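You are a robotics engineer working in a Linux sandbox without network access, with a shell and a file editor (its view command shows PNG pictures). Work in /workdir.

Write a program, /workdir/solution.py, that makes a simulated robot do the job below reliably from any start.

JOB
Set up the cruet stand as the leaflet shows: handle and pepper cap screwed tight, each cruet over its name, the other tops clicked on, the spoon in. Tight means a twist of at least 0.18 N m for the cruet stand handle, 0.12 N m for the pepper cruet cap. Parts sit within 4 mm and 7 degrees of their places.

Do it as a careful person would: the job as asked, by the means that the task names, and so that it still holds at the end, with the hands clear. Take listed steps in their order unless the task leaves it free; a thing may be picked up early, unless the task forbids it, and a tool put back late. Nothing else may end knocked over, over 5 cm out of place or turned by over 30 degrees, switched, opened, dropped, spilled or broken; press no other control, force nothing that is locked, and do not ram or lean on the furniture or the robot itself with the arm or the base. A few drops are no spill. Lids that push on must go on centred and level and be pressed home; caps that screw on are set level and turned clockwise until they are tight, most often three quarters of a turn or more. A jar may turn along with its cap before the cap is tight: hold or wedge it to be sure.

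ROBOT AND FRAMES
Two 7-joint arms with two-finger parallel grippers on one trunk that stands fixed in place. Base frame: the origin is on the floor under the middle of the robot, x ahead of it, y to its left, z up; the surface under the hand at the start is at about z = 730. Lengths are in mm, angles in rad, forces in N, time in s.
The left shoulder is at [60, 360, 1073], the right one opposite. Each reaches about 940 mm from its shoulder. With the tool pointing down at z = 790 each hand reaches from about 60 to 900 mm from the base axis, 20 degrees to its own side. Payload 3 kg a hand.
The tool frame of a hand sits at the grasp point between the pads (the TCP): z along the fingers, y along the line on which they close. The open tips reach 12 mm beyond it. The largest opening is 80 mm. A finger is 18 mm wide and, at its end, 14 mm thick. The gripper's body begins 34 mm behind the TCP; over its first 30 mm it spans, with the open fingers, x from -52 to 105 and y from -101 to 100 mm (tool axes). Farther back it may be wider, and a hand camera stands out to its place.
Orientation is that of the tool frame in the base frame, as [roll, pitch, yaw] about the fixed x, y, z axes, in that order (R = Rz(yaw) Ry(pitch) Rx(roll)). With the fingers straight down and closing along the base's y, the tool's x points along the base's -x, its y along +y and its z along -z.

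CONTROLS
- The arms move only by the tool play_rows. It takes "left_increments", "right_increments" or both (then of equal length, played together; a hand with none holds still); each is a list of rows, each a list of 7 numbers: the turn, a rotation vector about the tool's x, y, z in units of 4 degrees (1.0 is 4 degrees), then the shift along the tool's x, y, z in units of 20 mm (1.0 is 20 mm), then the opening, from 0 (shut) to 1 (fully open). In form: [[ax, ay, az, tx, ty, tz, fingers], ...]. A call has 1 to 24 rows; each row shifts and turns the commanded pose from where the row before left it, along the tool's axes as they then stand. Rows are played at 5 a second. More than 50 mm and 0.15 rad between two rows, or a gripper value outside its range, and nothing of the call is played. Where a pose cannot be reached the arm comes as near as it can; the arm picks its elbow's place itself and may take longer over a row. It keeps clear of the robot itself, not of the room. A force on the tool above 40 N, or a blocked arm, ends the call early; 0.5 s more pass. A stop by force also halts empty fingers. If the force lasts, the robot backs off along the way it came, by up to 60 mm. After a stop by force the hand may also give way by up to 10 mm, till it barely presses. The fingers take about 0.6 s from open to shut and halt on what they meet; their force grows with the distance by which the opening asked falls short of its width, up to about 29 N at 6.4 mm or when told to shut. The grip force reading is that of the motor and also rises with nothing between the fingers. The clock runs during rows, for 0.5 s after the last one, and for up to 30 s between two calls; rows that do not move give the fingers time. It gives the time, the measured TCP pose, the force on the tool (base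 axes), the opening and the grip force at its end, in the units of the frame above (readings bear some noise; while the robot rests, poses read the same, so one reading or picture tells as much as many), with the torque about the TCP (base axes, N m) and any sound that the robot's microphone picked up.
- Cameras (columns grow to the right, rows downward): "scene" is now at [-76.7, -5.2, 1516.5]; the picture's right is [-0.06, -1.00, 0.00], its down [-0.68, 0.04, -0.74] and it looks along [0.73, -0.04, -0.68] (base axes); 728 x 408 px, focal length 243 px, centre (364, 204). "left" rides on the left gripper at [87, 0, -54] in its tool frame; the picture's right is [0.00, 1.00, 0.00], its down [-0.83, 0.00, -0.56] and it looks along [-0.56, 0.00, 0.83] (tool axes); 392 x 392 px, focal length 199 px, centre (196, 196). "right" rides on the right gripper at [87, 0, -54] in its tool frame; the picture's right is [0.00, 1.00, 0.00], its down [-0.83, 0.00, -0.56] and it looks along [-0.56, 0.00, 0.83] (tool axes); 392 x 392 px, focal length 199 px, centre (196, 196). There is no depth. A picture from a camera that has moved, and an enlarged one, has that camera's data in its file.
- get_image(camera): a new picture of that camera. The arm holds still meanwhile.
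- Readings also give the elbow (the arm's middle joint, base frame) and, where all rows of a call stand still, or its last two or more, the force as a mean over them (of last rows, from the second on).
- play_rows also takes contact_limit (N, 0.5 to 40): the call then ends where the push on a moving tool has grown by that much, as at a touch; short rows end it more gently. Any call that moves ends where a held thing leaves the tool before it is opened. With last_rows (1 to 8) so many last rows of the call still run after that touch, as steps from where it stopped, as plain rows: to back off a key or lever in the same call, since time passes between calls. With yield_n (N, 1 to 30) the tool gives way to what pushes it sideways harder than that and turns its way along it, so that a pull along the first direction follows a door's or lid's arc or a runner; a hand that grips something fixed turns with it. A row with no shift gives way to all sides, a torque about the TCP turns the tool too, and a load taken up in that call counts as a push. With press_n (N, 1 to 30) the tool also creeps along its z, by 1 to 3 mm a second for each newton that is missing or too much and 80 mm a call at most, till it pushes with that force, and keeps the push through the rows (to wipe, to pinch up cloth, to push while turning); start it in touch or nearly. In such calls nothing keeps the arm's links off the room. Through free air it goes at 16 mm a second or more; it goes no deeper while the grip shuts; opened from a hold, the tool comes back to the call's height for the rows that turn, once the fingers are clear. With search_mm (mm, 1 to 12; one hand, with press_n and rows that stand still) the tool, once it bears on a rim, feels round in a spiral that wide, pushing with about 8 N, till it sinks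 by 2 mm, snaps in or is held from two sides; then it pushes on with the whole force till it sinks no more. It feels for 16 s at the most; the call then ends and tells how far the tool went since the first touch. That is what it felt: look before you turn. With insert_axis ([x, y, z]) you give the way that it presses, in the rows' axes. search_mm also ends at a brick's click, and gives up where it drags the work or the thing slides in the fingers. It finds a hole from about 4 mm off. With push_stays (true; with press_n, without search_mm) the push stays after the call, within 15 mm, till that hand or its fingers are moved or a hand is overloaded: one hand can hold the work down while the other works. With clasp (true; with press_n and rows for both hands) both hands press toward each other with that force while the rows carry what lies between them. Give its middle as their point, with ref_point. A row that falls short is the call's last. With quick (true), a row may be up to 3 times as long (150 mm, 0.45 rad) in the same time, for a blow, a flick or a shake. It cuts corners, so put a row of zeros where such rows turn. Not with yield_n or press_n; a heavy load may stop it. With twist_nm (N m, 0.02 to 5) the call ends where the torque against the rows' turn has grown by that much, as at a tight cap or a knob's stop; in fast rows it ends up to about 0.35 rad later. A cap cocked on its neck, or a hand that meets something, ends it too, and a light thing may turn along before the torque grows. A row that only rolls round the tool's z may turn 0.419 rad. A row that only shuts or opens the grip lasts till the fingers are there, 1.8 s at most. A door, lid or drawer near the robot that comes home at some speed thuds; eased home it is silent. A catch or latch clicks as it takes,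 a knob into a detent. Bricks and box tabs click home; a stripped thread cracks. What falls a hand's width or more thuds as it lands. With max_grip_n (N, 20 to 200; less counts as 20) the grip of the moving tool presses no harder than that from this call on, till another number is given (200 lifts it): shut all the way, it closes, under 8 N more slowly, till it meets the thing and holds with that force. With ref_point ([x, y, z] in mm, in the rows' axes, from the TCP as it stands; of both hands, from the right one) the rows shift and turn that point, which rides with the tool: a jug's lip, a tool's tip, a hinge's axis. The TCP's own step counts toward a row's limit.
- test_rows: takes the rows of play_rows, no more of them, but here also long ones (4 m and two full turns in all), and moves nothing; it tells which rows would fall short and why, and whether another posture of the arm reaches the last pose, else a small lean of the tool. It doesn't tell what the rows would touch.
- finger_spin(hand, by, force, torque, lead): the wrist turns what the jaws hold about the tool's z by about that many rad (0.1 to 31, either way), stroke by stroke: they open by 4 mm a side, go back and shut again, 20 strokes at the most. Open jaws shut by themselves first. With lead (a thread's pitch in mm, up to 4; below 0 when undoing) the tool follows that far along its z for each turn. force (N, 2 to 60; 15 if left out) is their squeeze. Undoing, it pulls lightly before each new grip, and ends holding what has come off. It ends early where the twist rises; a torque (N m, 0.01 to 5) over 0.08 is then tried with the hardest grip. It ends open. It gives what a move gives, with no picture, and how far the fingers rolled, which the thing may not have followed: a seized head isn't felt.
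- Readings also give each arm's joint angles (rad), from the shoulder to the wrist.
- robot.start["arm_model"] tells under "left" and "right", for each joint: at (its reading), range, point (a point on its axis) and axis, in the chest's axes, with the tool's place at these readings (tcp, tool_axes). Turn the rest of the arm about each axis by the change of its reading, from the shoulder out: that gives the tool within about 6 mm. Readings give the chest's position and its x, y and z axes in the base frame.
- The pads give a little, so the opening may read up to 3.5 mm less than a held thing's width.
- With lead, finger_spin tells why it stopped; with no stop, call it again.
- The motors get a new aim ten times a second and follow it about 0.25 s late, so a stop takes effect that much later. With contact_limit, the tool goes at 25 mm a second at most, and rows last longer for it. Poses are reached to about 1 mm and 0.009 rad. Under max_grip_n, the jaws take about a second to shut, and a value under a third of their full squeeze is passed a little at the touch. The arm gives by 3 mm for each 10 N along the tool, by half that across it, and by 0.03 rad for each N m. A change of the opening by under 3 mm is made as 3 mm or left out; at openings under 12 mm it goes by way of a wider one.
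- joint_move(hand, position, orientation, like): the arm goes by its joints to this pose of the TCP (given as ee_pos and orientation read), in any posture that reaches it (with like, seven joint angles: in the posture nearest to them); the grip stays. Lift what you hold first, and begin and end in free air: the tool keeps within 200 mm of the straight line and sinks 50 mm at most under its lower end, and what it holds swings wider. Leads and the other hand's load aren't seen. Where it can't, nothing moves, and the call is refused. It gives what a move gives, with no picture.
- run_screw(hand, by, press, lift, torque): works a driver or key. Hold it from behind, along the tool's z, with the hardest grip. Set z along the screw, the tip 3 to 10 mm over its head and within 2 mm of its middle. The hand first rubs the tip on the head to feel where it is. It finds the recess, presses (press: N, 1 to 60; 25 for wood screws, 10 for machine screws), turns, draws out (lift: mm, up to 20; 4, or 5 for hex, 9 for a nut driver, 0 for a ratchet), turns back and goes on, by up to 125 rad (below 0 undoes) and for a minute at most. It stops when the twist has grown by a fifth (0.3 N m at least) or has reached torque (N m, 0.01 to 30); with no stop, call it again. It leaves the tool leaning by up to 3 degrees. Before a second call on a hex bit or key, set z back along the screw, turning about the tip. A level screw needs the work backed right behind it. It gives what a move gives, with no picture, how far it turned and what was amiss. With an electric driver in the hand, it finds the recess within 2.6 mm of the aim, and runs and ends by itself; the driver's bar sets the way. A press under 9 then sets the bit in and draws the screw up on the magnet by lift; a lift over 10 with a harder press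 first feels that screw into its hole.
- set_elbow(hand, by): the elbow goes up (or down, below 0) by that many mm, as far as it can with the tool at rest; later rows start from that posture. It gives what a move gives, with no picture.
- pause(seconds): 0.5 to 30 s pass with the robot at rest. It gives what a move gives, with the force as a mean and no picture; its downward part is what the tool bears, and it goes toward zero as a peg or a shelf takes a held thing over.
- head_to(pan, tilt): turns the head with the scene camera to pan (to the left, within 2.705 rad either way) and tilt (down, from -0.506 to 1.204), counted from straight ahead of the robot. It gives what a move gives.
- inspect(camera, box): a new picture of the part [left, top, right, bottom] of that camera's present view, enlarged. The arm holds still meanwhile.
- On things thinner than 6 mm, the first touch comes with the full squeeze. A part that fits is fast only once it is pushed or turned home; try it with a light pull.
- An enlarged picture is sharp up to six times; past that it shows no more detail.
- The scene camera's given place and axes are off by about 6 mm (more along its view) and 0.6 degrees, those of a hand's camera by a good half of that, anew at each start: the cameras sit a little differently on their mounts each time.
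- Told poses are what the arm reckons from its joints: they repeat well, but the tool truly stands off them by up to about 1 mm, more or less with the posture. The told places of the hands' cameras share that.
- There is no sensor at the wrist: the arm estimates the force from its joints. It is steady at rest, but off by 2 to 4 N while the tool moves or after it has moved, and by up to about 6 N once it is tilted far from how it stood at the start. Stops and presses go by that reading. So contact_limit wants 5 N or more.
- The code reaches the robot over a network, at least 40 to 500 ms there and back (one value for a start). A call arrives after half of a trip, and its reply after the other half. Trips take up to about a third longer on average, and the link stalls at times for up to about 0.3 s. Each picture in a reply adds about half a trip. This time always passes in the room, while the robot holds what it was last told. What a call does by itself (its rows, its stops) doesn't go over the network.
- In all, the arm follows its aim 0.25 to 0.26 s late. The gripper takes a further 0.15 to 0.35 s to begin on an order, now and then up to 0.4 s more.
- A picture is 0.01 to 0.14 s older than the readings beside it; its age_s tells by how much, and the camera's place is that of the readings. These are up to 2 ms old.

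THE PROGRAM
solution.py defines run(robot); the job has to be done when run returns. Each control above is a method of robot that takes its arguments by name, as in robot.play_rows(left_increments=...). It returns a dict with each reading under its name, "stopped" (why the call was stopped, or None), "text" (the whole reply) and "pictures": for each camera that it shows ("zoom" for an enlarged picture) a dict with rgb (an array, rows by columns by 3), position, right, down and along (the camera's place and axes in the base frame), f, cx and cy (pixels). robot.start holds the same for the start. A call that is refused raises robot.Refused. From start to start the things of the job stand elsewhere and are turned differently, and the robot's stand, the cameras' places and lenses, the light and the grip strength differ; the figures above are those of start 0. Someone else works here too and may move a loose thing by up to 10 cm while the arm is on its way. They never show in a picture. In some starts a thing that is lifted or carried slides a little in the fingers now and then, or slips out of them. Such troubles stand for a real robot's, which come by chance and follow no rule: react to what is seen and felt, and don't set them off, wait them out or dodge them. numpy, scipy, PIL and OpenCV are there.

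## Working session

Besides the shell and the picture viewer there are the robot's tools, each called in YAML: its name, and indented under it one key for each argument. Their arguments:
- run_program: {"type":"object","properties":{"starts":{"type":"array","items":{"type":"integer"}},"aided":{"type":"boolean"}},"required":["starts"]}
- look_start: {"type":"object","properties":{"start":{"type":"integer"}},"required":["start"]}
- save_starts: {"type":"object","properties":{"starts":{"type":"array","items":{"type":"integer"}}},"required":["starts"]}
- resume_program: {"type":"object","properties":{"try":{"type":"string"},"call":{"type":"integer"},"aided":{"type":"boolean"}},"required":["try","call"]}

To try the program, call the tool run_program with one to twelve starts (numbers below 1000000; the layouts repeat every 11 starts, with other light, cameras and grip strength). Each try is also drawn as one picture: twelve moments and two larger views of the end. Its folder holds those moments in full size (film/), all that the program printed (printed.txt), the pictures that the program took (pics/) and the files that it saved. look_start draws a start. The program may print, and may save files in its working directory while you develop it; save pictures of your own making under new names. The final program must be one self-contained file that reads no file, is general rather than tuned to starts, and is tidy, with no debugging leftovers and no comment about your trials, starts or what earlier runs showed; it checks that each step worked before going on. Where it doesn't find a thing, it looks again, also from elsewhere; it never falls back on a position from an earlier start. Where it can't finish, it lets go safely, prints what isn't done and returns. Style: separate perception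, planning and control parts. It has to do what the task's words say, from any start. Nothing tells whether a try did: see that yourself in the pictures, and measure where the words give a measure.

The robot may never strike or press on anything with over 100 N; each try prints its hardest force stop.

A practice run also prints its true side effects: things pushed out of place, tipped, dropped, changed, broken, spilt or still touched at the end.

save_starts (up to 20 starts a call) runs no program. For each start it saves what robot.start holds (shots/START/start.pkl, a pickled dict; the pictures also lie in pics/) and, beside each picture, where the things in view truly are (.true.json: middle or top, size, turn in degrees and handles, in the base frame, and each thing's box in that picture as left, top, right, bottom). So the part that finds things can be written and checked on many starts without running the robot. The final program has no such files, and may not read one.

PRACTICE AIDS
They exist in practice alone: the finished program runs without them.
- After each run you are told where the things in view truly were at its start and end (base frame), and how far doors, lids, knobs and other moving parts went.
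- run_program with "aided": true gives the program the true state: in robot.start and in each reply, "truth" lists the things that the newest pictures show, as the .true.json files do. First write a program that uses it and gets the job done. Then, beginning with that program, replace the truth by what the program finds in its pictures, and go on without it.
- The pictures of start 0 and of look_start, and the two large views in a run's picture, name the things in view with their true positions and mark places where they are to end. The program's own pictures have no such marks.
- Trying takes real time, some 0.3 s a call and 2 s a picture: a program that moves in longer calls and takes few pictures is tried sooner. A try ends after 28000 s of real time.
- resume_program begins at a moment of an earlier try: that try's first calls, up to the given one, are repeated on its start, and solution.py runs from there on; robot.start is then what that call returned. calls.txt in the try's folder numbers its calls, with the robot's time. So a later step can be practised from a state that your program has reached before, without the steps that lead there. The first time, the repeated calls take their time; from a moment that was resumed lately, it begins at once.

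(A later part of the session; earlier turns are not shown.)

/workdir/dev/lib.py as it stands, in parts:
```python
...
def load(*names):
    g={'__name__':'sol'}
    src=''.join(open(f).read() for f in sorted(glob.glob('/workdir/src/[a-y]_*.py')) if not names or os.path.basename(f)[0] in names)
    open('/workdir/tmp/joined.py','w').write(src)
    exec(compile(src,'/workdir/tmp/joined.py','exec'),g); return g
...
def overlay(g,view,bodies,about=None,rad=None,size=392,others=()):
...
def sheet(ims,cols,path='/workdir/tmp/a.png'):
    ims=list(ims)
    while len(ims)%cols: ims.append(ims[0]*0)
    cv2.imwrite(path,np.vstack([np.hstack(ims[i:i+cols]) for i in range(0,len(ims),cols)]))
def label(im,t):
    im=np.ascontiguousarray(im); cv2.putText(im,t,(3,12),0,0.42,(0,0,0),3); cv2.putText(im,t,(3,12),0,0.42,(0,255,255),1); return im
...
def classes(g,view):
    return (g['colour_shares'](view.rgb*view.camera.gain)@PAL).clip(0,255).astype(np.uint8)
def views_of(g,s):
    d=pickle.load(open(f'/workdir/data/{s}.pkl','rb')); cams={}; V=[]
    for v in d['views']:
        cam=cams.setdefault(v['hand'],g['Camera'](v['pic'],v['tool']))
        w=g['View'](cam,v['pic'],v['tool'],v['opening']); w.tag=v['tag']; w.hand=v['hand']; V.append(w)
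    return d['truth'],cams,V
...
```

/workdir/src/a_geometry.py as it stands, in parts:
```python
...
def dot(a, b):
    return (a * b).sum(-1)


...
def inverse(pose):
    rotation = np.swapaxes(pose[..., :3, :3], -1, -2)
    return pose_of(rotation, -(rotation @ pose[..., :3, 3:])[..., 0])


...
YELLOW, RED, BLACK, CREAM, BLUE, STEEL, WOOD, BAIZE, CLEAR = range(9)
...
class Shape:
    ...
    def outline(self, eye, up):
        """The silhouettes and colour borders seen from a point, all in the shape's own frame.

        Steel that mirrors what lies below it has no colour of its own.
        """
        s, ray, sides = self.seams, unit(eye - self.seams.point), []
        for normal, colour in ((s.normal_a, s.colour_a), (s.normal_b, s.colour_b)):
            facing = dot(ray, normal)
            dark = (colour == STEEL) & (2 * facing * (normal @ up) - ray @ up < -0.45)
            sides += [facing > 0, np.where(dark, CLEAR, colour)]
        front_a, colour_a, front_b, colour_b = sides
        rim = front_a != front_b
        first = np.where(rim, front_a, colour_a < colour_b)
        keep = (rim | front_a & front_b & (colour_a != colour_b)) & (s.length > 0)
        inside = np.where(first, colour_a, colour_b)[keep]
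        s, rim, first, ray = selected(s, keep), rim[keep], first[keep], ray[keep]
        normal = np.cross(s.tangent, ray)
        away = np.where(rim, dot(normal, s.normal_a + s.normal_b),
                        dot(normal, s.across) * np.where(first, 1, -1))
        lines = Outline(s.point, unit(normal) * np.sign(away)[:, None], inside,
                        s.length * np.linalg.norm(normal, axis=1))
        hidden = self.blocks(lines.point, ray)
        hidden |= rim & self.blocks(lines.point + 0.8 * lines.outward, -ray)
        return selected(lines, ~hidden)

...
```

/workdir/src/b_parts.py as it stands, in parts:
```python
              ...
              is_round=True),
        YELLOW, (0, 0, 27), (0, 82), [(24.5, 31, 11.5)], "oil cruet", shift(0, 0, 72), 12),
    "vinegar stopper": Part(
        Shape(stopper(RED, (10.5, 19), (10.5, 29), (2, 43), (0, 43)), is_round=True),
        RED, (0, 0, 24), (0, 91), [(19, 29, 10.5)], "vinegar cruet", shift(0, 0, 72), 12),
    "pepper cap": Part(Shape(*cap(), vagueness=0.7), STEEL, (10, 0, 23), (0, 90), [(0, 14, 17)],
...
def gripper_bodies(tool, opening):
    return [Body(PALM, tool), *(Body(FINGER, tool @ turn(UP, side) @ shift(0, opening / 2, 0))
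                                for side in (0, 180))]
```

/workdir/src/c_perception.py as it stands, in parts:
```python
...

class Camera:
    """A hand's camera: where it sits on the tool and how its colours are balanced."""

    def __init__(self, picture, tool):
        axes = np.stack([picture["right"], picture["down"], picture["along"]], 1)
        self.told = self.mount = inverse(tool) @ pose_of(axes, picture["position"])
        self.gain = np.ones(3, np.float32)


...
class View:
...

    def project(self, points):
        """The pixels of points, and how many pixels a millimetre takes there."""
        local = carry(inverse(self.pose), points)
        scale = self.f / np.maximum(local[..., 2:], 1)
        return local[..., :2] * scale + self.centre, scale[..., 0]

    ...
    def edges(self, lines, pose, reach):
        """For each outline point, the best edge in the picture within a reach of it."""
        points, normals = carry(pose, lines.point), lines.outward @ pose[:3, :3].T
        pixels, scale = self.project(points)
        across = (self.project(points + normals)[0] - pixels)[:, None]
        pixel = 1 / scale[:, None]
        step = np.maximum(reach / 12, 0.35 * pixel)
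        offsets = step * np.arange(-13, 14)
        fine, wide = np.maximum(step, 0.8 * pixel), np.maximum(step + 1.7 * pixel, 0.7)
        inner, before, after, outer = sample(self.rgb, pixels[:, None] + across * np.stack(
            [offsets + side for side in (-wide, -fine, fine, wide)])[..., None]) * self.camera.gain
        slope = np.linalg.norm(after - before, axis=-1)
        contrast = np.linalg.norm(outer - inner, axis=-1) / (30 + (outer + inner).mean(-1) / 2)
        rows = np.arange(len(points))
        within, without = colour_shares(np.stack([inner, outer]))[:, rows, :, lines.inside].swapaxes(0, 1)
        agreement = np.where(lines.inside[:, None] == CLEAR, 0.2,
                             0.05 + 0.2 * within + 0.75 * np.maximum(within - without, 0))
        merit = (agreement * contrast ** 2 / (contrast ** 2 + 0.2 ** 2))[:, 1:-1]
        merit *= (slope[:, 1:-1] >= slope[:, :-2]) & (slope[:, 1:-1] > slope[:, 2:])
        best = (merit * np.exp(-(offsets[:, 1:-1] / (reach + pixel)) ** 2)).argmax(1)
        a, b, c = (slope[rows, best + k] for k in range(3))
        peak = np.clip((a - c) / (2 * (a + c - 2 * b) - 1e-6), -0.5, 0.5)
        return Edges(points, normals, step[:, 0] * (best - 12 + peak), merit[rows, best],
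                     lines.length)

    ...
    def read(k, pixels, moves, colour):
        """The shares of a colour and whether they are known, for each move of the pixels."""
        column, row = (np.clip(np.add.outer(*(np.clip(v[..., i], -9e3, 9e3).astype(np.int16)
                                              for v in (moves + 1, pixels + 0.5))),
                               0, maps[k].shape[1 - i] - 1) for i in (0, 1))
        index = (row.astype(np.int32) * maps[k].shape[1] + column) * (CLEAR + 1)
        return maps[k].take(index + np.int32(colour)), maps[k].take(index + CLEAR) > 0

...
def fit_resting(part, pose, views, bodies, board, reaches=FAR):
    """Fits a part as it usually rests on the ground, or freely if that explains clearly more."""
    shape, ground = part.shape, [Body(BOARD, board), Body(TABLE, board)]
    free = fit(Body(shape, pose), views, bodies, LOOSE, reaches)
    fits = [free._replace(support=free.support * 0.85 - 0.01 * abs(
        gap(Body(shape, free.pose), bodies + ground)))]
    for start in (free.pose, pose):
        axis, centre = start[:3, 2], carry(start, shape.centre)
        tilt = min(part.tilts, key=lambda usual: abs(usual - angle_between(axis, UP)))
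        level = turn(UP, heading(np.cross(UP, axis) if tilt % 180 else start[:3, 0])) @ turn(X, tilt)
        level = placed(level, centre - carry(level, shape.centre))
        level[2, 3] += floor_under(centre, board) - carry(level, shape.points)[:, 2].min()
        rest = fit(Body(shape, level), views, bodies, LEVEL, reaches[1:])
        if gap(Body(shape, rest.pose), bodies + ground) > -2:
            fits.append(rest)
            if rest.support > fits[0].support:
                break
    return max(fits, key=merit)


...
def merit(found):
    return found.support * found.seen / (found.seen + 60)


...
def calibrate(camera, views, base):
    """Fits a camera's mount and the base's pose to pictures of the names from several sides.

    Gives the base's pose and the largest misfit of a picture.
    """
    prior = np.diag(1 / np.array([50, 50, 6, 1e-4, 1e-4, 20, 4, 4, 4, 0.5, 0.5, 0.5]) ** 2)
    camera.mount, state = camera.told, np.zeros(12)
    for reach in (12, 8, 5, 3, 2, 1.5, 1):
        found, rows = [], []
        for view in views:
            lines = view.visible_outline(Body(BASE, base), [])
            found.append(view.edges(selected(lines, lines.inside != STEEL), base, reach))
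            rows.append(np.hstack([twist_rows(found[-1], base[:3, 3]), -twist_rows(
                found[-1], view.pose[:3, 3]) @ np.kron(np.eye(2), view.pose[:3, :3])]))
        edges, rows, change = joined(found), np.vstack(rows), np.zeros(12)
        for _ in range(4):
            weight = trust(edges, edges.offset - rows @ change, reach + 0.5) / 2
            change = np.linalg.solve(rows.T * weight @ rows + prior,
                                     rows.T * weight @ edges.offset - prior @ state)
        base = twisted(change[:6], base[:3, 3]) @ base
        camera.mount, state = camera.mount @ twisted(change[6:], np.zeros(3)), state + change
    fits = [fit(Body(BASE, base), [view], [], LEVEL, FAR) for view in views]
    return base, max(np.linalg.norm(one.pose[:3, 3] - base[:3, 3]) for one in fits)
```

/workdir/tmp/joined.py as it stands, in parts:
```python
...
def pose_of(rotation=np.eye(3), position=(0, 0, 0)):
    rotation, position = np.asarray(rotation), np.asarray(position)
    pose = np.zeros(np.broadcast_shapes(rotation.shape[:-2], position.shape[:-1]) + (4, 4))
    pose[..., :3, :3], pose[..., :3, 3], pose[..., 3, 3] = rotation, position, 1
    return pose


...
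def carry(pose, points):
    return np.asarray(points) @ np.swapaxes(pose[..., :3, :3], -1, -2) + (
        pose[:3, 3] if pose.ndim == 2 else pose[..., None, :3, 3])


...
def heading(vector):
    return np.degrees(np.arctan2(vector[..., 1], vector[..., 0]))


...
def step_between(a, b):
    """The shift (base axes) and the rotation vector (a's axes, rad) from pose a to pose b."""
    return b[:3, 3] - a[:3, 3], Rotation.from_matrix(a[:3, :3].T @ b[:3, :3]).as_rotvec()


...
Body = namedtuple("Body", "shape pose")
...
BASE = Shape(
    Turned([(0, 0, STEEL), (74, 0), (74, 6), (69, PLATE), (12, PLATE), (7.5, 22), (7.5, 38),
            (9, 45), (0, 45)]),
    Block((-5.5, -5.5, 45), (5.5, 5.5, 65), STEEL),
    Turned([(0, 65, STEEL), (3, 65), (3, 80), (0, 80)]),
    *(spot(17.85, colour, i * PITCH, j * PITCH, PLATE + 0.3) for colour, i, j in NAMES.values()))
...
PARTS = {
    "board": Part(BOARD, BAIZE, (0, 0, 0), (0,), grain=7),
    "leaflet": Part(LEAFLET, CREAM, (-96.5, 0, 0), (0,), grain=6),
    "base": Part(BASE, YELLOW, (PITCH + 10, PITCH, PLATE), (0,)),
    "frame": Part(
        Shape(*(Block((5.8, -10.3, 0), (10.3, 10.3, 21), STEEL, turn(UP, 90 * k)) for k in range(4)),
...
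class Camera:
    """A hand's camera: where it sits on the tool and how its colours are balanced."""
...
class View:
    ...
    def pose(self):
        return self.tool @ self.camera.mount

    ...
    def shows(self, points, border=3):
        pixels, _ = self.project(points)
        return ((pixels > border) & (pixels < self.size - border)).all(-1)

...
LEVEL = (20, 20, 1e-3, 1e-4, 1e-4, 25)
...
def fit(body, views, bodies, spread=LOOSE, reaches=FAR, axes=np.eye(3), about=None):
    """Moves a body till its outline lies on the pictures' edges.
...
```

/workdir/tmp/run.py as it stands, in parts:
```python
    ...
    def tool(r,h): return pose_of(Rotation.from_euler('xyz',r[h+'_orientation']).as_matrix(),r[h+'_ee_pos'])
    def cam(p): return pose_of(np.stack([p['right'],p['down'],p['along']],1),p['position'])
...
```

```bash
cd /workdir; cat > tmp/t8.py <<'E'
import sys; sys.path.insert(0,'dev'); from lib import *
g=load('a','b','c'); globals().update(g)
cals=pickle.load(open('tmp/cals.pkl','rb'))
for s,h in ((10,'right'),(3,'left'),(7,'right')):
    T,cams,V=views_of(g,s); cam=cams[h]; cam.mount,cam.gain,B=cals[s][h]
    print(s,h,B[:3,3],heading(B[:3,0]))
    for v in V:
        if v.hand==h and v.shows(B[:3,3],-20):
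            f=fit(Body(BASE,B),[v],[],LEVEL); print('  ',v.tag,v.tool[:3,3].round(),(f.pose[:2,3]-B[:2,3]),round(heading(f.pose[:3,0])-heading(B[:3,0]),2),round(f.support,2))
ims=[]
for a in ['4:mustard lid','6:mustard lid','10:mustard lid','4:pepper cap','4:pepper cruet','6:pepper cruet','2:mustard cruet','4:oil cruet']:
    s,n=a.split(':'); s=int(s); T,cams,V=views_of(g,s)
    for h in cams: cams[h].mount,cams[h].gain,B=cals[s][h]
    sh=PARTS[n].shape; P=pickle.load(open(f'tmp/w{s}.pkl','rb'))[n]; c=carry(P,sh.centre)
    S=[v for v in V if v.tag=='survey' and v.shows(c,5)]
    for v in (S[0],S[-1]): ims.append(label(overlay(g,v,[Body(sh,P)],c,sh.radius+12,260),a))
    w=S[-1]; keep=w.rgb; w.rgb=classes(g,w)[...,::-1]/w.camera.gain
    ims.append(overlay(g,w,[],c,sh.radius+12,260)); w.rgb=keep
sheet(ims,6)
E
python3 tmp/t8.py
```

```text
10 right [745.56  -8.69 741.03] 0.684518898831484
   first [ 640. -300. 1151.] [-0.42 -1.09] 0.75 0.5
   survey [ 662. -352. 1133.] [ 0.29 -1.5 ] -0.83 0.41
   survey [ 662. -352. 1133.] [ 0.09 -1.01] 0.55 0.44
   survey [ 612.  -91. 1133.] [2.   0.43] 0.06 0.39
   survey [ 612.  -91. 1133.] [-0.91  1.73] 0.12 0.42
   cal [ 612.  -91. 1133.] [-1.15  1.83] 0.06 0.37
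   cal [675. -36. 925.] [0.59 0.1 ] -0.16 0.31
   cal [ 736. -115.  919.] [ 0.07 -0.29] -0.16 0.35
   cal [605.  27. 887.] [-0.82 -0.32] 0.07 0.44
   cal [720. -79. 967.] [-0.17 -0.64] 0.56 0.42
   cal [709. -10. 977.] [-0.47  0.05] 0.17 0.41
   cal [748.  -8. 942.] [-0.08  0.25] -0.06 0.35
3 left [745.59  40.95 742.76] -0.07336477060506208
   first [ 640.  300. 1150.] [-0.33  0.72] -0.41 0.5
   survey [ 663.  380. 1132.] [0.13 0.63] 0.09 0.43
   survey [ 663.  380. 1132.] [-0.1  0.4] -0.28 0.46
   survey [ 613.  120. 1131.] [1.26 1.05] -0.07 0.43
   survey [ 613.  120. 1131.] [0.23 2.5 ] -0.17 0.42
   cal [ 613.  120. 1131.] [0.4  2.44] -0.21 0.37
   cal [676.  65. 925.] [ 0.18 -0.12] -0.01 0.31
   cal [735. 144. 919.] [-0.02  0.03] 0.07 0.31
   cal [606.   2. 886.] [-0.13 -0.36] 0.08 0.43
   cal [720. 110. 966.] [-0.09  0.31] -0.06 0.41
   cal [708.  41. 975.] [-0.11  0.01] -0.07 0.41
   cal [749.  38. 940.] [0.04 0.12] 0.01 0.38
7 right [745.31  39.59 741.43] -9.954189357080483e-05
   first [ 640. -300. 1150.] [ 0.36 -0.91] 0.47 0.54
   survey [ 663. -300. 1133.] [ 0.35 -0.52] -0.78 0.44
   survey [ 663. -300. 1133.] [-0.1  -0.31] 0.13 0.49
   survey [ 613.  -41. 1132.] [ 0.32 -0.14] -0.02 0.41
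   survey [ 613.  -41. 1132.] [ 0.29 -0.17] -0.08 0.47
   cal [ 613.  -41. 1132.] [ 0.28 -0.1 ] -0.06 0.39
   cal [675.  14. 926.] [ 0.37 -0.43] -0.04 0.33
   cal [736. -65. 920.] [0.08 0.25] -0.05 0.36
   cal [605.  78. 886.] [-0.26 -0.  ] 0.07 0.43
   cal [720. -30. 967.] [ 0.05 -0.04] -0.12 0.44
   cal [708.  40. 976.] [ 0.06 -0.18] -0.03 0.41
   cal [748.  42. 941.] [-0.17  0.6 ] 0.07 0.37
```

View /workdir/tmp/a.png

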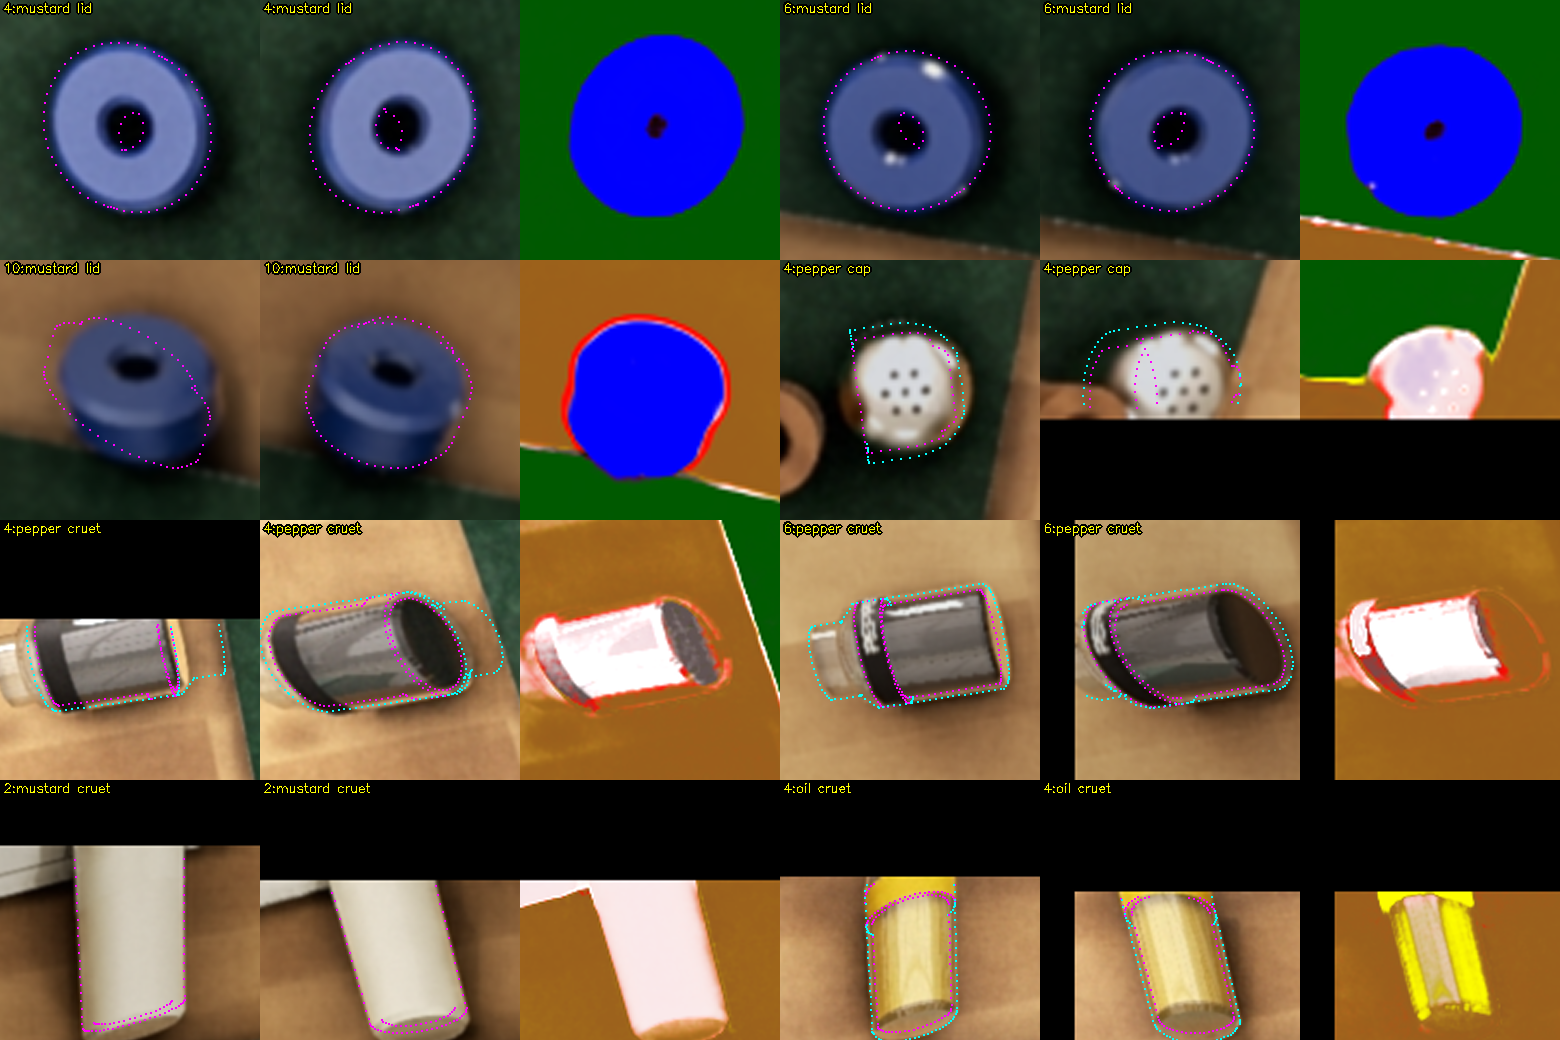

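```bash
cd /workdir; cat > tmp/t9.py <<'E'
import sys; sys.path.insert(0,'dev'); from lib import *
g=load('a','b','c'); globals().update(g)
import json
for s,h in ((10,'right'),(3,'left'),(7,'right')):
    d=pickle.load(open(f'data/{s}.pkl','rb')); M=[Camera(v['pic'],v['tool']).told for v in d['views'] if v['hand']==h]
    ref=np.median(M,0); print(s,h)
    print(' '.join('%.1f/%.2f'%(np.linalg.norm(m[:3,3]-ref[:3,3]),np.degrees(np.linalg.norm(step_between(m,M[3])[1]))) for m in M))
    print([v['pic']['age_s'] for v in d['views'] if v['hand']==h])
print(d['views'][5]['pic']['right'],d['views'][5]['pic']['position'],d['views'][5]['pic']['f'])
E
python3 tmp/t9.py; cat runs/023_start32/calls.txt | sed -n 28,42p
```

```text
10 right
0.4/0.12 0.2/0.01 0.2/0.01 0.2/0.00 0.2/0.01 0.4/0.12 1.1/0.38 1.6/0.55 1.5/0.58 1.0/0.61 0.4/0.04 0.2/0.11 0.6/0.05 0.6/0.08 0.5/0.05 0.5/0.08
[0.028, 0.02, 0.019, 0.019, 0.029, 0.023, 0.046, 0.023, 0.032, 0.042, 0.042, 0.024, 0.029, 0.014, 0.023, 0.024]
3 left
0.4/0.10 0.2/0.02 0.2/0.00 0.2/0.00 0.2/0.00 1.3/0.19 0.8/0.46 0.6/0.43 0.7/0.44 0.7/0.44 0.4/0.06 0.9/0.09 0.1/0.14 1.1/0.10 1.5/0.11 0.4/0.02
[0.04, 0.045, 0.048, 0.041, 0.044, 0.031, 0.024, 0.05, 0.03, 0.033, 0.045, 0.037, 0.049, 0.027, 0.052, 0.035]
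7 right
0.1/0.13 0.6/0.02 0.6/0.01 0.6/0.00 0.6/0.00 0.8/0.10 1.0/0.10 1.0/0.10 0.9/0.10 0.9/0.10 0.6/0.15 1.0/0.06 0.4/0.10 0.5/0.13 0.8/0.16 0.2/0.06
[0.027, 0.04, 0.031, 0.035, 0.043, 0.026, 0.031, 0.045, 0.046, 0.05, 0.02, 0.041, 0.035, 0.051, 0.038, 0.034]
[-0.17 -0.99 -0.  ] [ 726.1  368.7 1212.3] 503.6
28 40.9 s inspect
29 44.2 s joint_move
30 46.5 s joint_move
31 46.6 s inspect
32 46.7 s inspect
33 46.8 s inspect
34 46.9 s inspect
35 50.0 s joint_move
36 50.1 s inspect
37 50.2 s inspect
38 50.3 s inspect
39 50.4 s inspect
40 50.5 s inspect
41 54.1 s joint_move
42 54.2 s inspect
```

```bash
cd /workdir; cat > tmp/t9.py <<'E'
import sys; sys.path.insert(0,'dev'); from lib import *
g=load('a','b','c'); globals().update(g)
np.set_printoptions(precision=4)
for s in (0,5,13):
    st=pickle.load(open(f'shots/{s}/start.pkl','rb'))
    for h in ('left','right'):
        T=pose_of(Rotation.from_euler('xyz',st[h+'_orientation']).as_matrix(),st[h+'_ee_pos']); M=Camera(st['pictures'][h],T).told
        print(s,h,M[:3,3],M[:3,2],M[:3,0],st['pictures'][h]['f'])
print(st['right_orientation'],st['right_ee_pos'],st['pictures'][h]['right'])
E
python3 tmp/t9.py
```

```text
0 left [ 85.7004   0.1855 -54.0999] [-0.5623  0.0007  0.8269] [0.0013 1.     0.    ] 199.0
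0 right [ 86.5999   0.1195 -53.7001] [-0.5622  0.001   0.827 ] [ 0.0005  1.     -0.0009] 199.0
5 left [ 86.7924  -0.5165 -54.074 ] [-0.5623 -0.0017  0.8269] [-0.002   1.      0.0008] 199.0
5 right [ 86.8    -0.017 -53.2  ] [-0.5632 -0.0015  0.8263] [-0.0013  1.      0.0011] 199.0
13 left [ 86.6004  -0.8427 -54.1003] [-0.5624  0.0005  0.8268] [0.0019 1.     0.0006] 199.0
13 right [ 86.6999  -0.273  -52.9999] [-0.5616  0.0012  0.8274] [0.0025 1.     0.0004] 199.0
[3.142, 0.0, 3.141] [479.4, -73.3, 1017.0] [-0.0019  1.     -0.0008]
```

```bash
cd /workdir; python3 - <<'E'
p='src/c_perception.py'; s=open(p).read()
i=s.index('class Camera'); j=s.index('    def project')
s=s[:i]+'''def told_pose(picture):
    axes = np.stack([picture["right"], picture["down"], picture["along"]], 1)
    return pose_of(Rotation.from_matrix(axes).as_matrix(), picture["position"])


class Camera:
    """A hand's camera: its told place on the tool, how far that is off, and its colour gains."""

    def __init__(self, picture, tool):
        self.mount = inverse(tool) @ told_pose(picture)
        self.error, self.gain = np.eye(4), np.ones(3, np.float32)


Edges = namedtuple("Edges", "point normal offset weight length")


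class View:
    """One picture of a hand's camera."""

    def __init__(self, camera, picture, tool, opening):
        self.camera, self.tool, self.gripper = camera, tool, gripper_bodies(tool, opening)
        self.told, self.f = told_pose(picture), picture["f"]
        self.centre = np.array([picture["cx"], picture["cy"]])
        self.rgb = cv2.GaussianBlur(np.asarray(picture["rgb"], np.float32), None, 0.7)
        self.size, self.shares, self.masks = np.array(self.rgb.shape[1::-1]), None, {}

    @property
    def pose(self):
        return self.told @ self.camera.error

'''+s[j:]
s=s.replace("camera.mount, state = camera.told, np.zeros(12)","camera.error, state = np.eye(4), np.zeros(12)").replace("camera.mount, state = camera.mount @","camera.error, state = camera.error @")
s=s.replace('''        agreement = np.where(lines.inside[:, None] == CLEAR, 0.2,
                             0.05 + 0.2 * within + 0.75 * np.maximum(within - without, 0))
        merit = (agreement * contrast ** 2 / (contrast ** 2 + 0.2 ** 2))[:, 1:-1]
''','''        plain = lines.inside[:, None] == CLEAR
        agreement = np.where(plain, 0.8, 0.1 + 0.3 * within + 0.6 * np.maximum(within - without, 0))
        merit = (agreement * contrast ** 2 / (contrast ** 2 + 0.15 ** 2))[:, 1:-1]
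''')
s=s.replace('''merit[rows, best],
                     lines.length)''','''merit[rows, best],
                     lines.length * np.where(plain[:, 0], 0.35, 1))''')
s=s.replace("    return found.support * found.seen / (found.seen + 60)","    return found.support * found.seen ** 0.3")
s=s.replace('''            fits.append(rest)
''','''            fits.append(rest._replace(support=rest.support * (1 if tilt == part.tilts[0] else 0.9)))
''').replace("free.support * 0.85","free.support * 0.8")
open(p,'w').write(s)
p='src/a_geometry.py'; s=open(p).read()
s=s.replace('''        keep = (rim | front_a & front_b & (colour_a != colour_b)) & (s.length > 0)
        inside = np.where(first, colour_a, colour_b)[keep]
''','''        border = front_a & front_b & (colour_a != colour_b)
        crease = front_a & front_b & (dot(s.normal_a, s.normal_b) < 0.75) & (s.colour_a < STEEL)
        keep = (rim | border | crease) & (s.length > 0)
        inside = np.where(rim | border, np.where(first, colour_a, colour_b), CLEAR)[keep]
''')
open(p,'w').write(s)
p='src/b_parts.py'; s=open(p).read()
s=s.replace("(0, 0, 27), (0, 82)","(0, 0, 27), (82, 0)").replace("(0, 0, 24), (0, 91)","(0, 0, 24), (91, 0)")
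open(p,'w').write(s)
E
sed -i 's/\.mount,/.error,/g; s/step_between(cams\[h\].told,cams\[h\].mount)/step_between(np.eye(4),cams[h].error)/' tmp/t[2-8].py
cat > tmp/t2.py <<'E'
import sys; sys.path.insert(0,'dev'); from lib import *
g=load('a','b','c'); globals().update(g)
old=pickle.load(open('tmp/cals.pkl','rb')); out={}
for s in range(11):
    T,cams,V=views_of(g,s); o={}; txt=''
    for h in cams:
        _,cams[h].gain,B=old[s][h]
        C=[v for v in V if v.tag=='cal' and v.hand==h]
        if s==1 and h=='left': C=C[:3]
        S=[v for v in V if v.tag=='survey' and v.hand==h and v.shows(B[:3,3],20)][:1]
        B,mis=calibrate(cams[h],C+S,B); m,r=step_between(np.eye(4),cams[h].error)
        o[h]=(cams[h].error,cams[h].gain,B)
        txt+=' | %s %s %.1f mis %.2f'%(h[0],(B[:3,3]-[*T['cruet stand base']['centre'][:2],741.7]).round(1),heading(B[:3,0]),mis)
    out[s]=o; print(s,txt)
pickle.dump(out,open('tmp/cals.pkl','wb'))
E
export OMP_NUM_THREADS=1 OPENBLAS_NUM_THREADS=1; python3 tmp/t2.py; (python3 tmp/t3.py 0 2 4 8 9 > tmp/o1 2>&1 & python3 tmp/t3.py 3 6 5 7 10 > tmp/o2 2>&1; wait); cat tmp/o1 tmp/o2
```

```text
0  | l [0.9 0.5 0.7] -1.4 mis 1.23 | r [0.  0.8 0.6] -1.3 mis 0.89
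1  | l [ 66.2 -17.7   0.3] 3.0 mis 0.77 | r [-0.6 -0.2  0.4] 1.4 mis 0.72
2  | l [-0.9  0.6  0.5] -0.0 mis 0.52 | r [ 0.1 -0.1 -0.1] 0.1 mis 0.71
3  | l [0.9 0.2 1.4] 0.1 mis 1.03 | r [ 0.5 -0.2  0. ] 0.1 mis 0.76
4  | l [-0.1 -1.6  2.1] -0.1 mis 0.64 | r [0.2 0.  0.1] 0.1 mis 0.67
5  | l [-1.5  1.2  1.4] 1.4 mis 0.65 | r [-0.6 -0.4 -0. ] 1.4 mis 0.63
6  | l [-0.3 -0.7  0.8] 0.0 mis 0.91 | r [ 0.3 -0.4 -0.1] -0.0 mis 0.71
7  | l [ 0.4 -1.1  0.5] 0.0 mis 0.51 | r [ 0.2 -0.3 -0.9] -0.0 mis 0.54
8  | l [ 0.6 -1.   1. ] 0.1 mis 0.87 | r [ 0.4 -0.3  0.3] -0.0 mis 0.73
9  | l [ 0.3 -0.8  1. ] 0.6 mis 0.98 | r [-0.6  0.5  0.3] 0.6 mis 0.66
10  | l [-1.1 -0.8  1. ] -0.1 mis 0.79 | r [ 1.   1.3 -1. ] 0.0 mis 1.51
0 frame 0.68 | lid 0.54 | oilSt 0.56 | vinegarSt 0.69 | oil 0.54 | vinegar 0.43 | handle 0.63 | spoon 0.71 | mustard 0.67 | pepper cap 0.53 | pepper 0.36 53
2 frame 0.68 | lid 0.35 [-1. -0.  2.] t+20 | oilSt 0.54 | vinegarSt 0.79 | oil 0.58 | vinegar 0.44 | handle 0.62 | spoon 0.70 | mustard 0.34 [-2.  0.  1.] t+25 | pepper cap 0.42 | pepper 0.36 55
4 frame 0.64 | lid 0.47 | oilSt 0.57 | vinegarSt 0.71 | oil 0.38 [ 0. -2.  2.] t-0 | vinegar 0.46 | handle 0.54 | spoon 0.70 | mustard 0.73 | pepper cap 0.41 [ 1. -1.  4.] t+90 | pepper 0.33 53
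8 frame 0.67 | lid 0.46 | oilSt 0.67 | vinegarSt 0.71 | oil 0.52 | vinegar 0.43 | handle 0.68 | spoon 0.77 | mustard 0.71 | pepper cap 0.47 | pepper 0.35 44
9 frame 0.68 | lid 0.43 | oilSt 0.53 | vinegarSt 0.73 | oil 0.53 | vinegar 0.42 | handle 0.68 | spoon 0.73 | mustard 0.68 | pepper cap 0.55 | pepper 0.35 49
3 frame 0.69 | lid 0.44 | oilSt 0.56 | vinegarSt 0.72 | oil 0.52 | vinegar 0.42 | handle 0.52 | spoon 0.73 | mustard 0.66 | pepper cap 0.49 | pepper 0.32 60
6 frame 0.67 | lid 0.42 | oilSt 0.53 | vinegarSt 0.70 | oil 0.57 | vinegar 0.45 | handle 0.59 | spoon 0.45 | mustard 0.70 | pepper cap 0.48 | pepper 0.27 53
5 frame 0.70 | lid 0.47 | oilSt 0.46 | vinegarSt 0.61 | oil 0.53 | vinegar 0.39 | handle 0.68 | spoon 0.57 | mustard 0.65 | pepper cap 0.56 | pepper 0.32 46
7 frame 0.66 | lid 0.57 | oilSt 0.69 | vinegarSt 0.75 | oil 0.56 | vinegar 0.47 | handle 0.61 | spoon 0.72 | mustard 0.69 | pepper cap 0.43 | pepper 0.31 [ 1. -2. -1.] t+0 51
10 frame 0.62 | lid 0.48 [2. 1. 4.] t+56 | oilSt 0.49 | vinegarSt 0.70 | oil 0.49 | vinegar 0.42 | handle 0.65 | spoon 0.65 | mustard 0.68 | pepper cap 0.43 | pepper 0.29 49
```

```bash
cd /workdir; cat dev/base0.py | head -90; sed -n 1,200p runs/021_start0/solution.py | tail -45; ls runs
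```

```text
import json, pickle
import numpy as np
from scipy.spatial.transform import Rotation as Rot
CAM_P = np.array([87., 0, -54]); 
CAM_R = np.array([[0,1,0],[-0.827,0,-0.5622],[-0.5622,0,0.827]]).T
def unit(v):
    v=np.asarray(v,float); return v/np.linalg.norm(v)
def proj(p, X):
    d = np.asarray(X,float)-p["position"]
    z = d@p["along"]
    return np.stack([p["cx"]+p["f"]*(d@p["right"])/z, p["cy"]+p["f"]*(d@p["down"])/z],-1)
def tool(az, tilt, roll=0):
    """fingers lean by tilt from straight down toward azimuth az (deg); camera on the low/near side"""
    return (Rot.from_euler('z',az,degrees=True)*Rot.from_euler('y',180-tilt,degrees=True)*Rot.from_euler('z',roll,degrees=True)).as_matrix()
class Dev:
    def __init__(s, robot):
        s.r=robot; s.last=robot.start; s.log=open('log.txt','a'); s.grip={h:(0 if robot.start[h+'_finger_force']>10 else robot.start[h+'_gripper_width']/80) for h in ('left','right')}; s.grip={h:min(1,g) for h,g in s.grip.items()}; s.cmd={'left':None,'right':None}
    def aim(s,h): return s.cmd[h] or s.pose(h)
    def note(s,*a): print(*a,file=s.log,flush=True)
    def call(s,name,**k):
        r=getattr(s.r,name)(**k)
        if 'left_ee_pos' in r: s.last=r
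        return r
    def pose(s,h):
        return np.array(s.last[h+'_ee_pos']), Rot.from_euler('xyz',s.last[h+'_orientation']).as_matrix()
    def rows(s,h,p,R,g=None,v=40,w=0.13,frm=None):
        p0,R0=frm or s.aim(h); g=s.grip[h] if g is None else g
        rv=Rot.from_matrix(R0.T@R).as_rotvec()
        n=int(max(1,np.ceil(np.linalg.norm(p-p0)/v),np.ceil(np.linalg.norm(rv)/w)))
        rows=[];Rk=R0
        for k in range(n):
            rows.append([*(rv/n/np.radians(4)),*(Rk.T@(p-p0)/n/20),g]); Rk=Rk@Rot.from_rotvec(rv/n).as_matrix()
        return [[float(x) for x in r] for r in rows]
    def move(s,h,p,R=None,g=None,v=40,w=0.13,**k):
        p=np.asarray(p,float)
        if R is None: R=s.aim(h)[1]
        rows=s.rows(h,p,R,g,v,w)
        if g is not None: s.grip[h]=g
        for i in range(0,len(rows),24):
            r=s.call('play_rows',**{h+'_increments':rows[i:i+24]},**k)
            if r['stopped']: s.note('stopped',r['stopped']); break
        p1,R1=s.pose(h); s.cmd[h]=None if r['stopped'] or 'press_n' in k or np.linalg.norm(p1-p)>6 else (p,R)
        s.note('move',h,p.round(1),'err',(p1-p).round(1),np.degrees(Rot.from_matrix(R.T@R1).magnitude()).round(2),'F',s.last[h+'_ft_force'],'w',s.last[h+'_gripper_width'])
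        return r
    def jmove(s,h,p,R,**k):
        r=s.call('joint_move',hand=h,position=[float(x) for x in p],orientation=[float(x) for x in Rot.from_matrix(R).as_euler('xyz')],**k)
        s.cmd[h]=(np.array(p,float),R); s.note('jmove',h,np.round(p,1),s.last[h+'_joint angles']); return r
    def cam(s,h):
        p,R=s.pose(h); C=R@CAM_R
        return dict(position=p+R@CAM_P,right=C[:,0],down=C[:,1],along=C[:,2],f=199.,cx=196,cy=196)
    def zoom(s,h,X,half,name=None):
        c=s.cam(h); u=proj(c,X); r=max(33,c['f']*half/((np.array(X)-c['position'])@c['along']))
        u=np.clip(u,r,392-r)
        pic=s.call('inspect',camera=h,box=[float(u[0]-r),float(u[1]-r),float(u[0]+r),float(u[1]+r)])['pictures']['zoom']
        if name: pickle.dump(pic,open(name+'.pkl','wb'))
        return pic
    def view(s,h,X,d,R,off=0):
        """camera d from X, X off degrees toward the picture's top"""
        C=R@CAM_R; a=np.radians(off); ray=np.cos(a)*C[:,2]-np.sin(a)*C[:,1]
        return np.array(X)-d*ray-R@CAM_P
    if p0[2]<990: d.move(h,[p0[0]-10,p0[1],990])
    up=np.array([p[0]-10,p[1],max(p[2],990)]); q,m=K.best(up,R)
    d.jmove(h,up,R,like=[float(x) for x in q[0]]); d.move(h,p,R); return True
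STD=('clock','left_','right_','chest','head pan','left joints','right joints')
def rz(a): return Rot.from_euler('z',a,degrees=True).as_matrix()
class X(Dev):
    def call(s,name,**k):
        r=super().call(name,**k); s.n=getattr(s,'n',0)+1
        extra=[l for l in r['text'].split('\n') if not l.startswith(STD) and 'cx and cy' not in l]
        if extra: s.note('   >',s.n,name,' | '.join(extra)[:400])
        return r
    def st(s,h,tag=''):
        p,R=s.pose(h); L=s.last
        s.note(tag,s.n,'t',L['clock'],h,p.round(1),'az',np.degrees(np.arctan2(-R[0,1],R[1,1])).round(1),'F',L[h+'_ft_force'],'M',L[h+'_moment'],'w',L[h+'_gripper_width'],'gf',L[h+'_finger_force'])
    def jaws(s,h,w,**k):
        s.grip[h]=w/80; s.call('play_rows',**{h+'_increments':[[0,0,0,0,0,0,w/80]]*3},**k); s.st(h,'jaws')
    def arc(s,h,c,deg,dz=0,step=5,**k):
        p,R=s.aim(h); n=int(np.ceil(abs(deg)/step)); rows=[]; c=np.array(c,float); cur=(p,R)
        for i in range(1,n+1):
            Q=rz(deg*i/n); nx=(c+Q@(p-c)+[0,0,dz*i/n],Q@R); rows+=s.rows(h,*nx,frm=cur,w=0.41); cur=nx
        r=s.call('play_rows',**{h+'_increments':rows},**k); s.cmd[h]=None if r['stopped'] or 'press_n' in k else cur; s.st(h,'arc'); return r
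    def press(s,h,f,n=8,**k):
        p,R=s.pose(h)
        r=s.call('play_rows',**{h+'_increments':[[0,0,0,0,0,0,s.grip[h]]]*n},press_n=f,insert_axis=[float(x) for x in R.T@[0,0,-1]],**k); s.cmd[h]=None; s.st(h,'press'); return r
    def rel(s,h,dv,**k):
        return s.move(h,s.aim(h)[0]+dv,**k)
    def see(s,h,X,half,name):
        pic=s.zoom(h,X,half); pic['hand']=h; pickle.dump(pic,open(name+'.pkl','wb'))
    def scene(s,X,name,half=90):
        c=s.r.start['pictures'].get('scene') or s.call('get_image',camera='scene')['pictures']['scene']; u=proj(c,X)
        pic=s.call('inspect',camera='scene',box=[float(u[0]-60),float(u[1]-34),float(u[0]+60),float(u[1]+34)])['pictures']['zoom']
S=np.array([741.35,-48.15,741.7]); YAW=-1.26
def seat(i,j): return S+rz(YAW)@[28.28*i,28.28*j,14]
def tr(d,h='scene',keys=('pepper',)):
    t=[t for t in d.call('get_image',camera=h)['truth'] if any(k in t['name'] for k in keys)]
    return [(t['centre'][2],t['yaw']) for t in t]
def run(robot):
    d=X(robot); h='right'; L='left'; d.grip[L]=0
    def rd(tag):
        r=d.call('pause',seconds=1); p,R=d.pose(h); d.note(tag,'az',np.degrees(np.arctan2(-R[0,1],R[1,1])).round(1),'R',r['right_moment'],'L',r['left_moment'],tr(d))
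    rd('open'); d.jaws(h,0); rd('shut')
    for k in range(4):
        for i in range(3):
            d.arc(h,d.aim(h)[0],-3,step=1.5); rd('step')
        d.jaws(h,44); rd('open'); d.jaws(h,0)
002_start1
003_start0
004_start0
004_start1
004_start10
004_start2
004_start3
004_start4
004_start5
004_start6
004_start7
004_start8
004_start9
005_start0
006_start0
007_start0
008_start0
009_start0
010_start0
011_start0
012_start0
013_start0
014_start0
015_start0
016_start0
017_start0
018_start0
019_start0
020_start0
021_start0
022_start22
023_start23
023_start24
023_start25
023_start26
023_start27
023_start28
023_start29
023_start30
023_start31
023_start32
```

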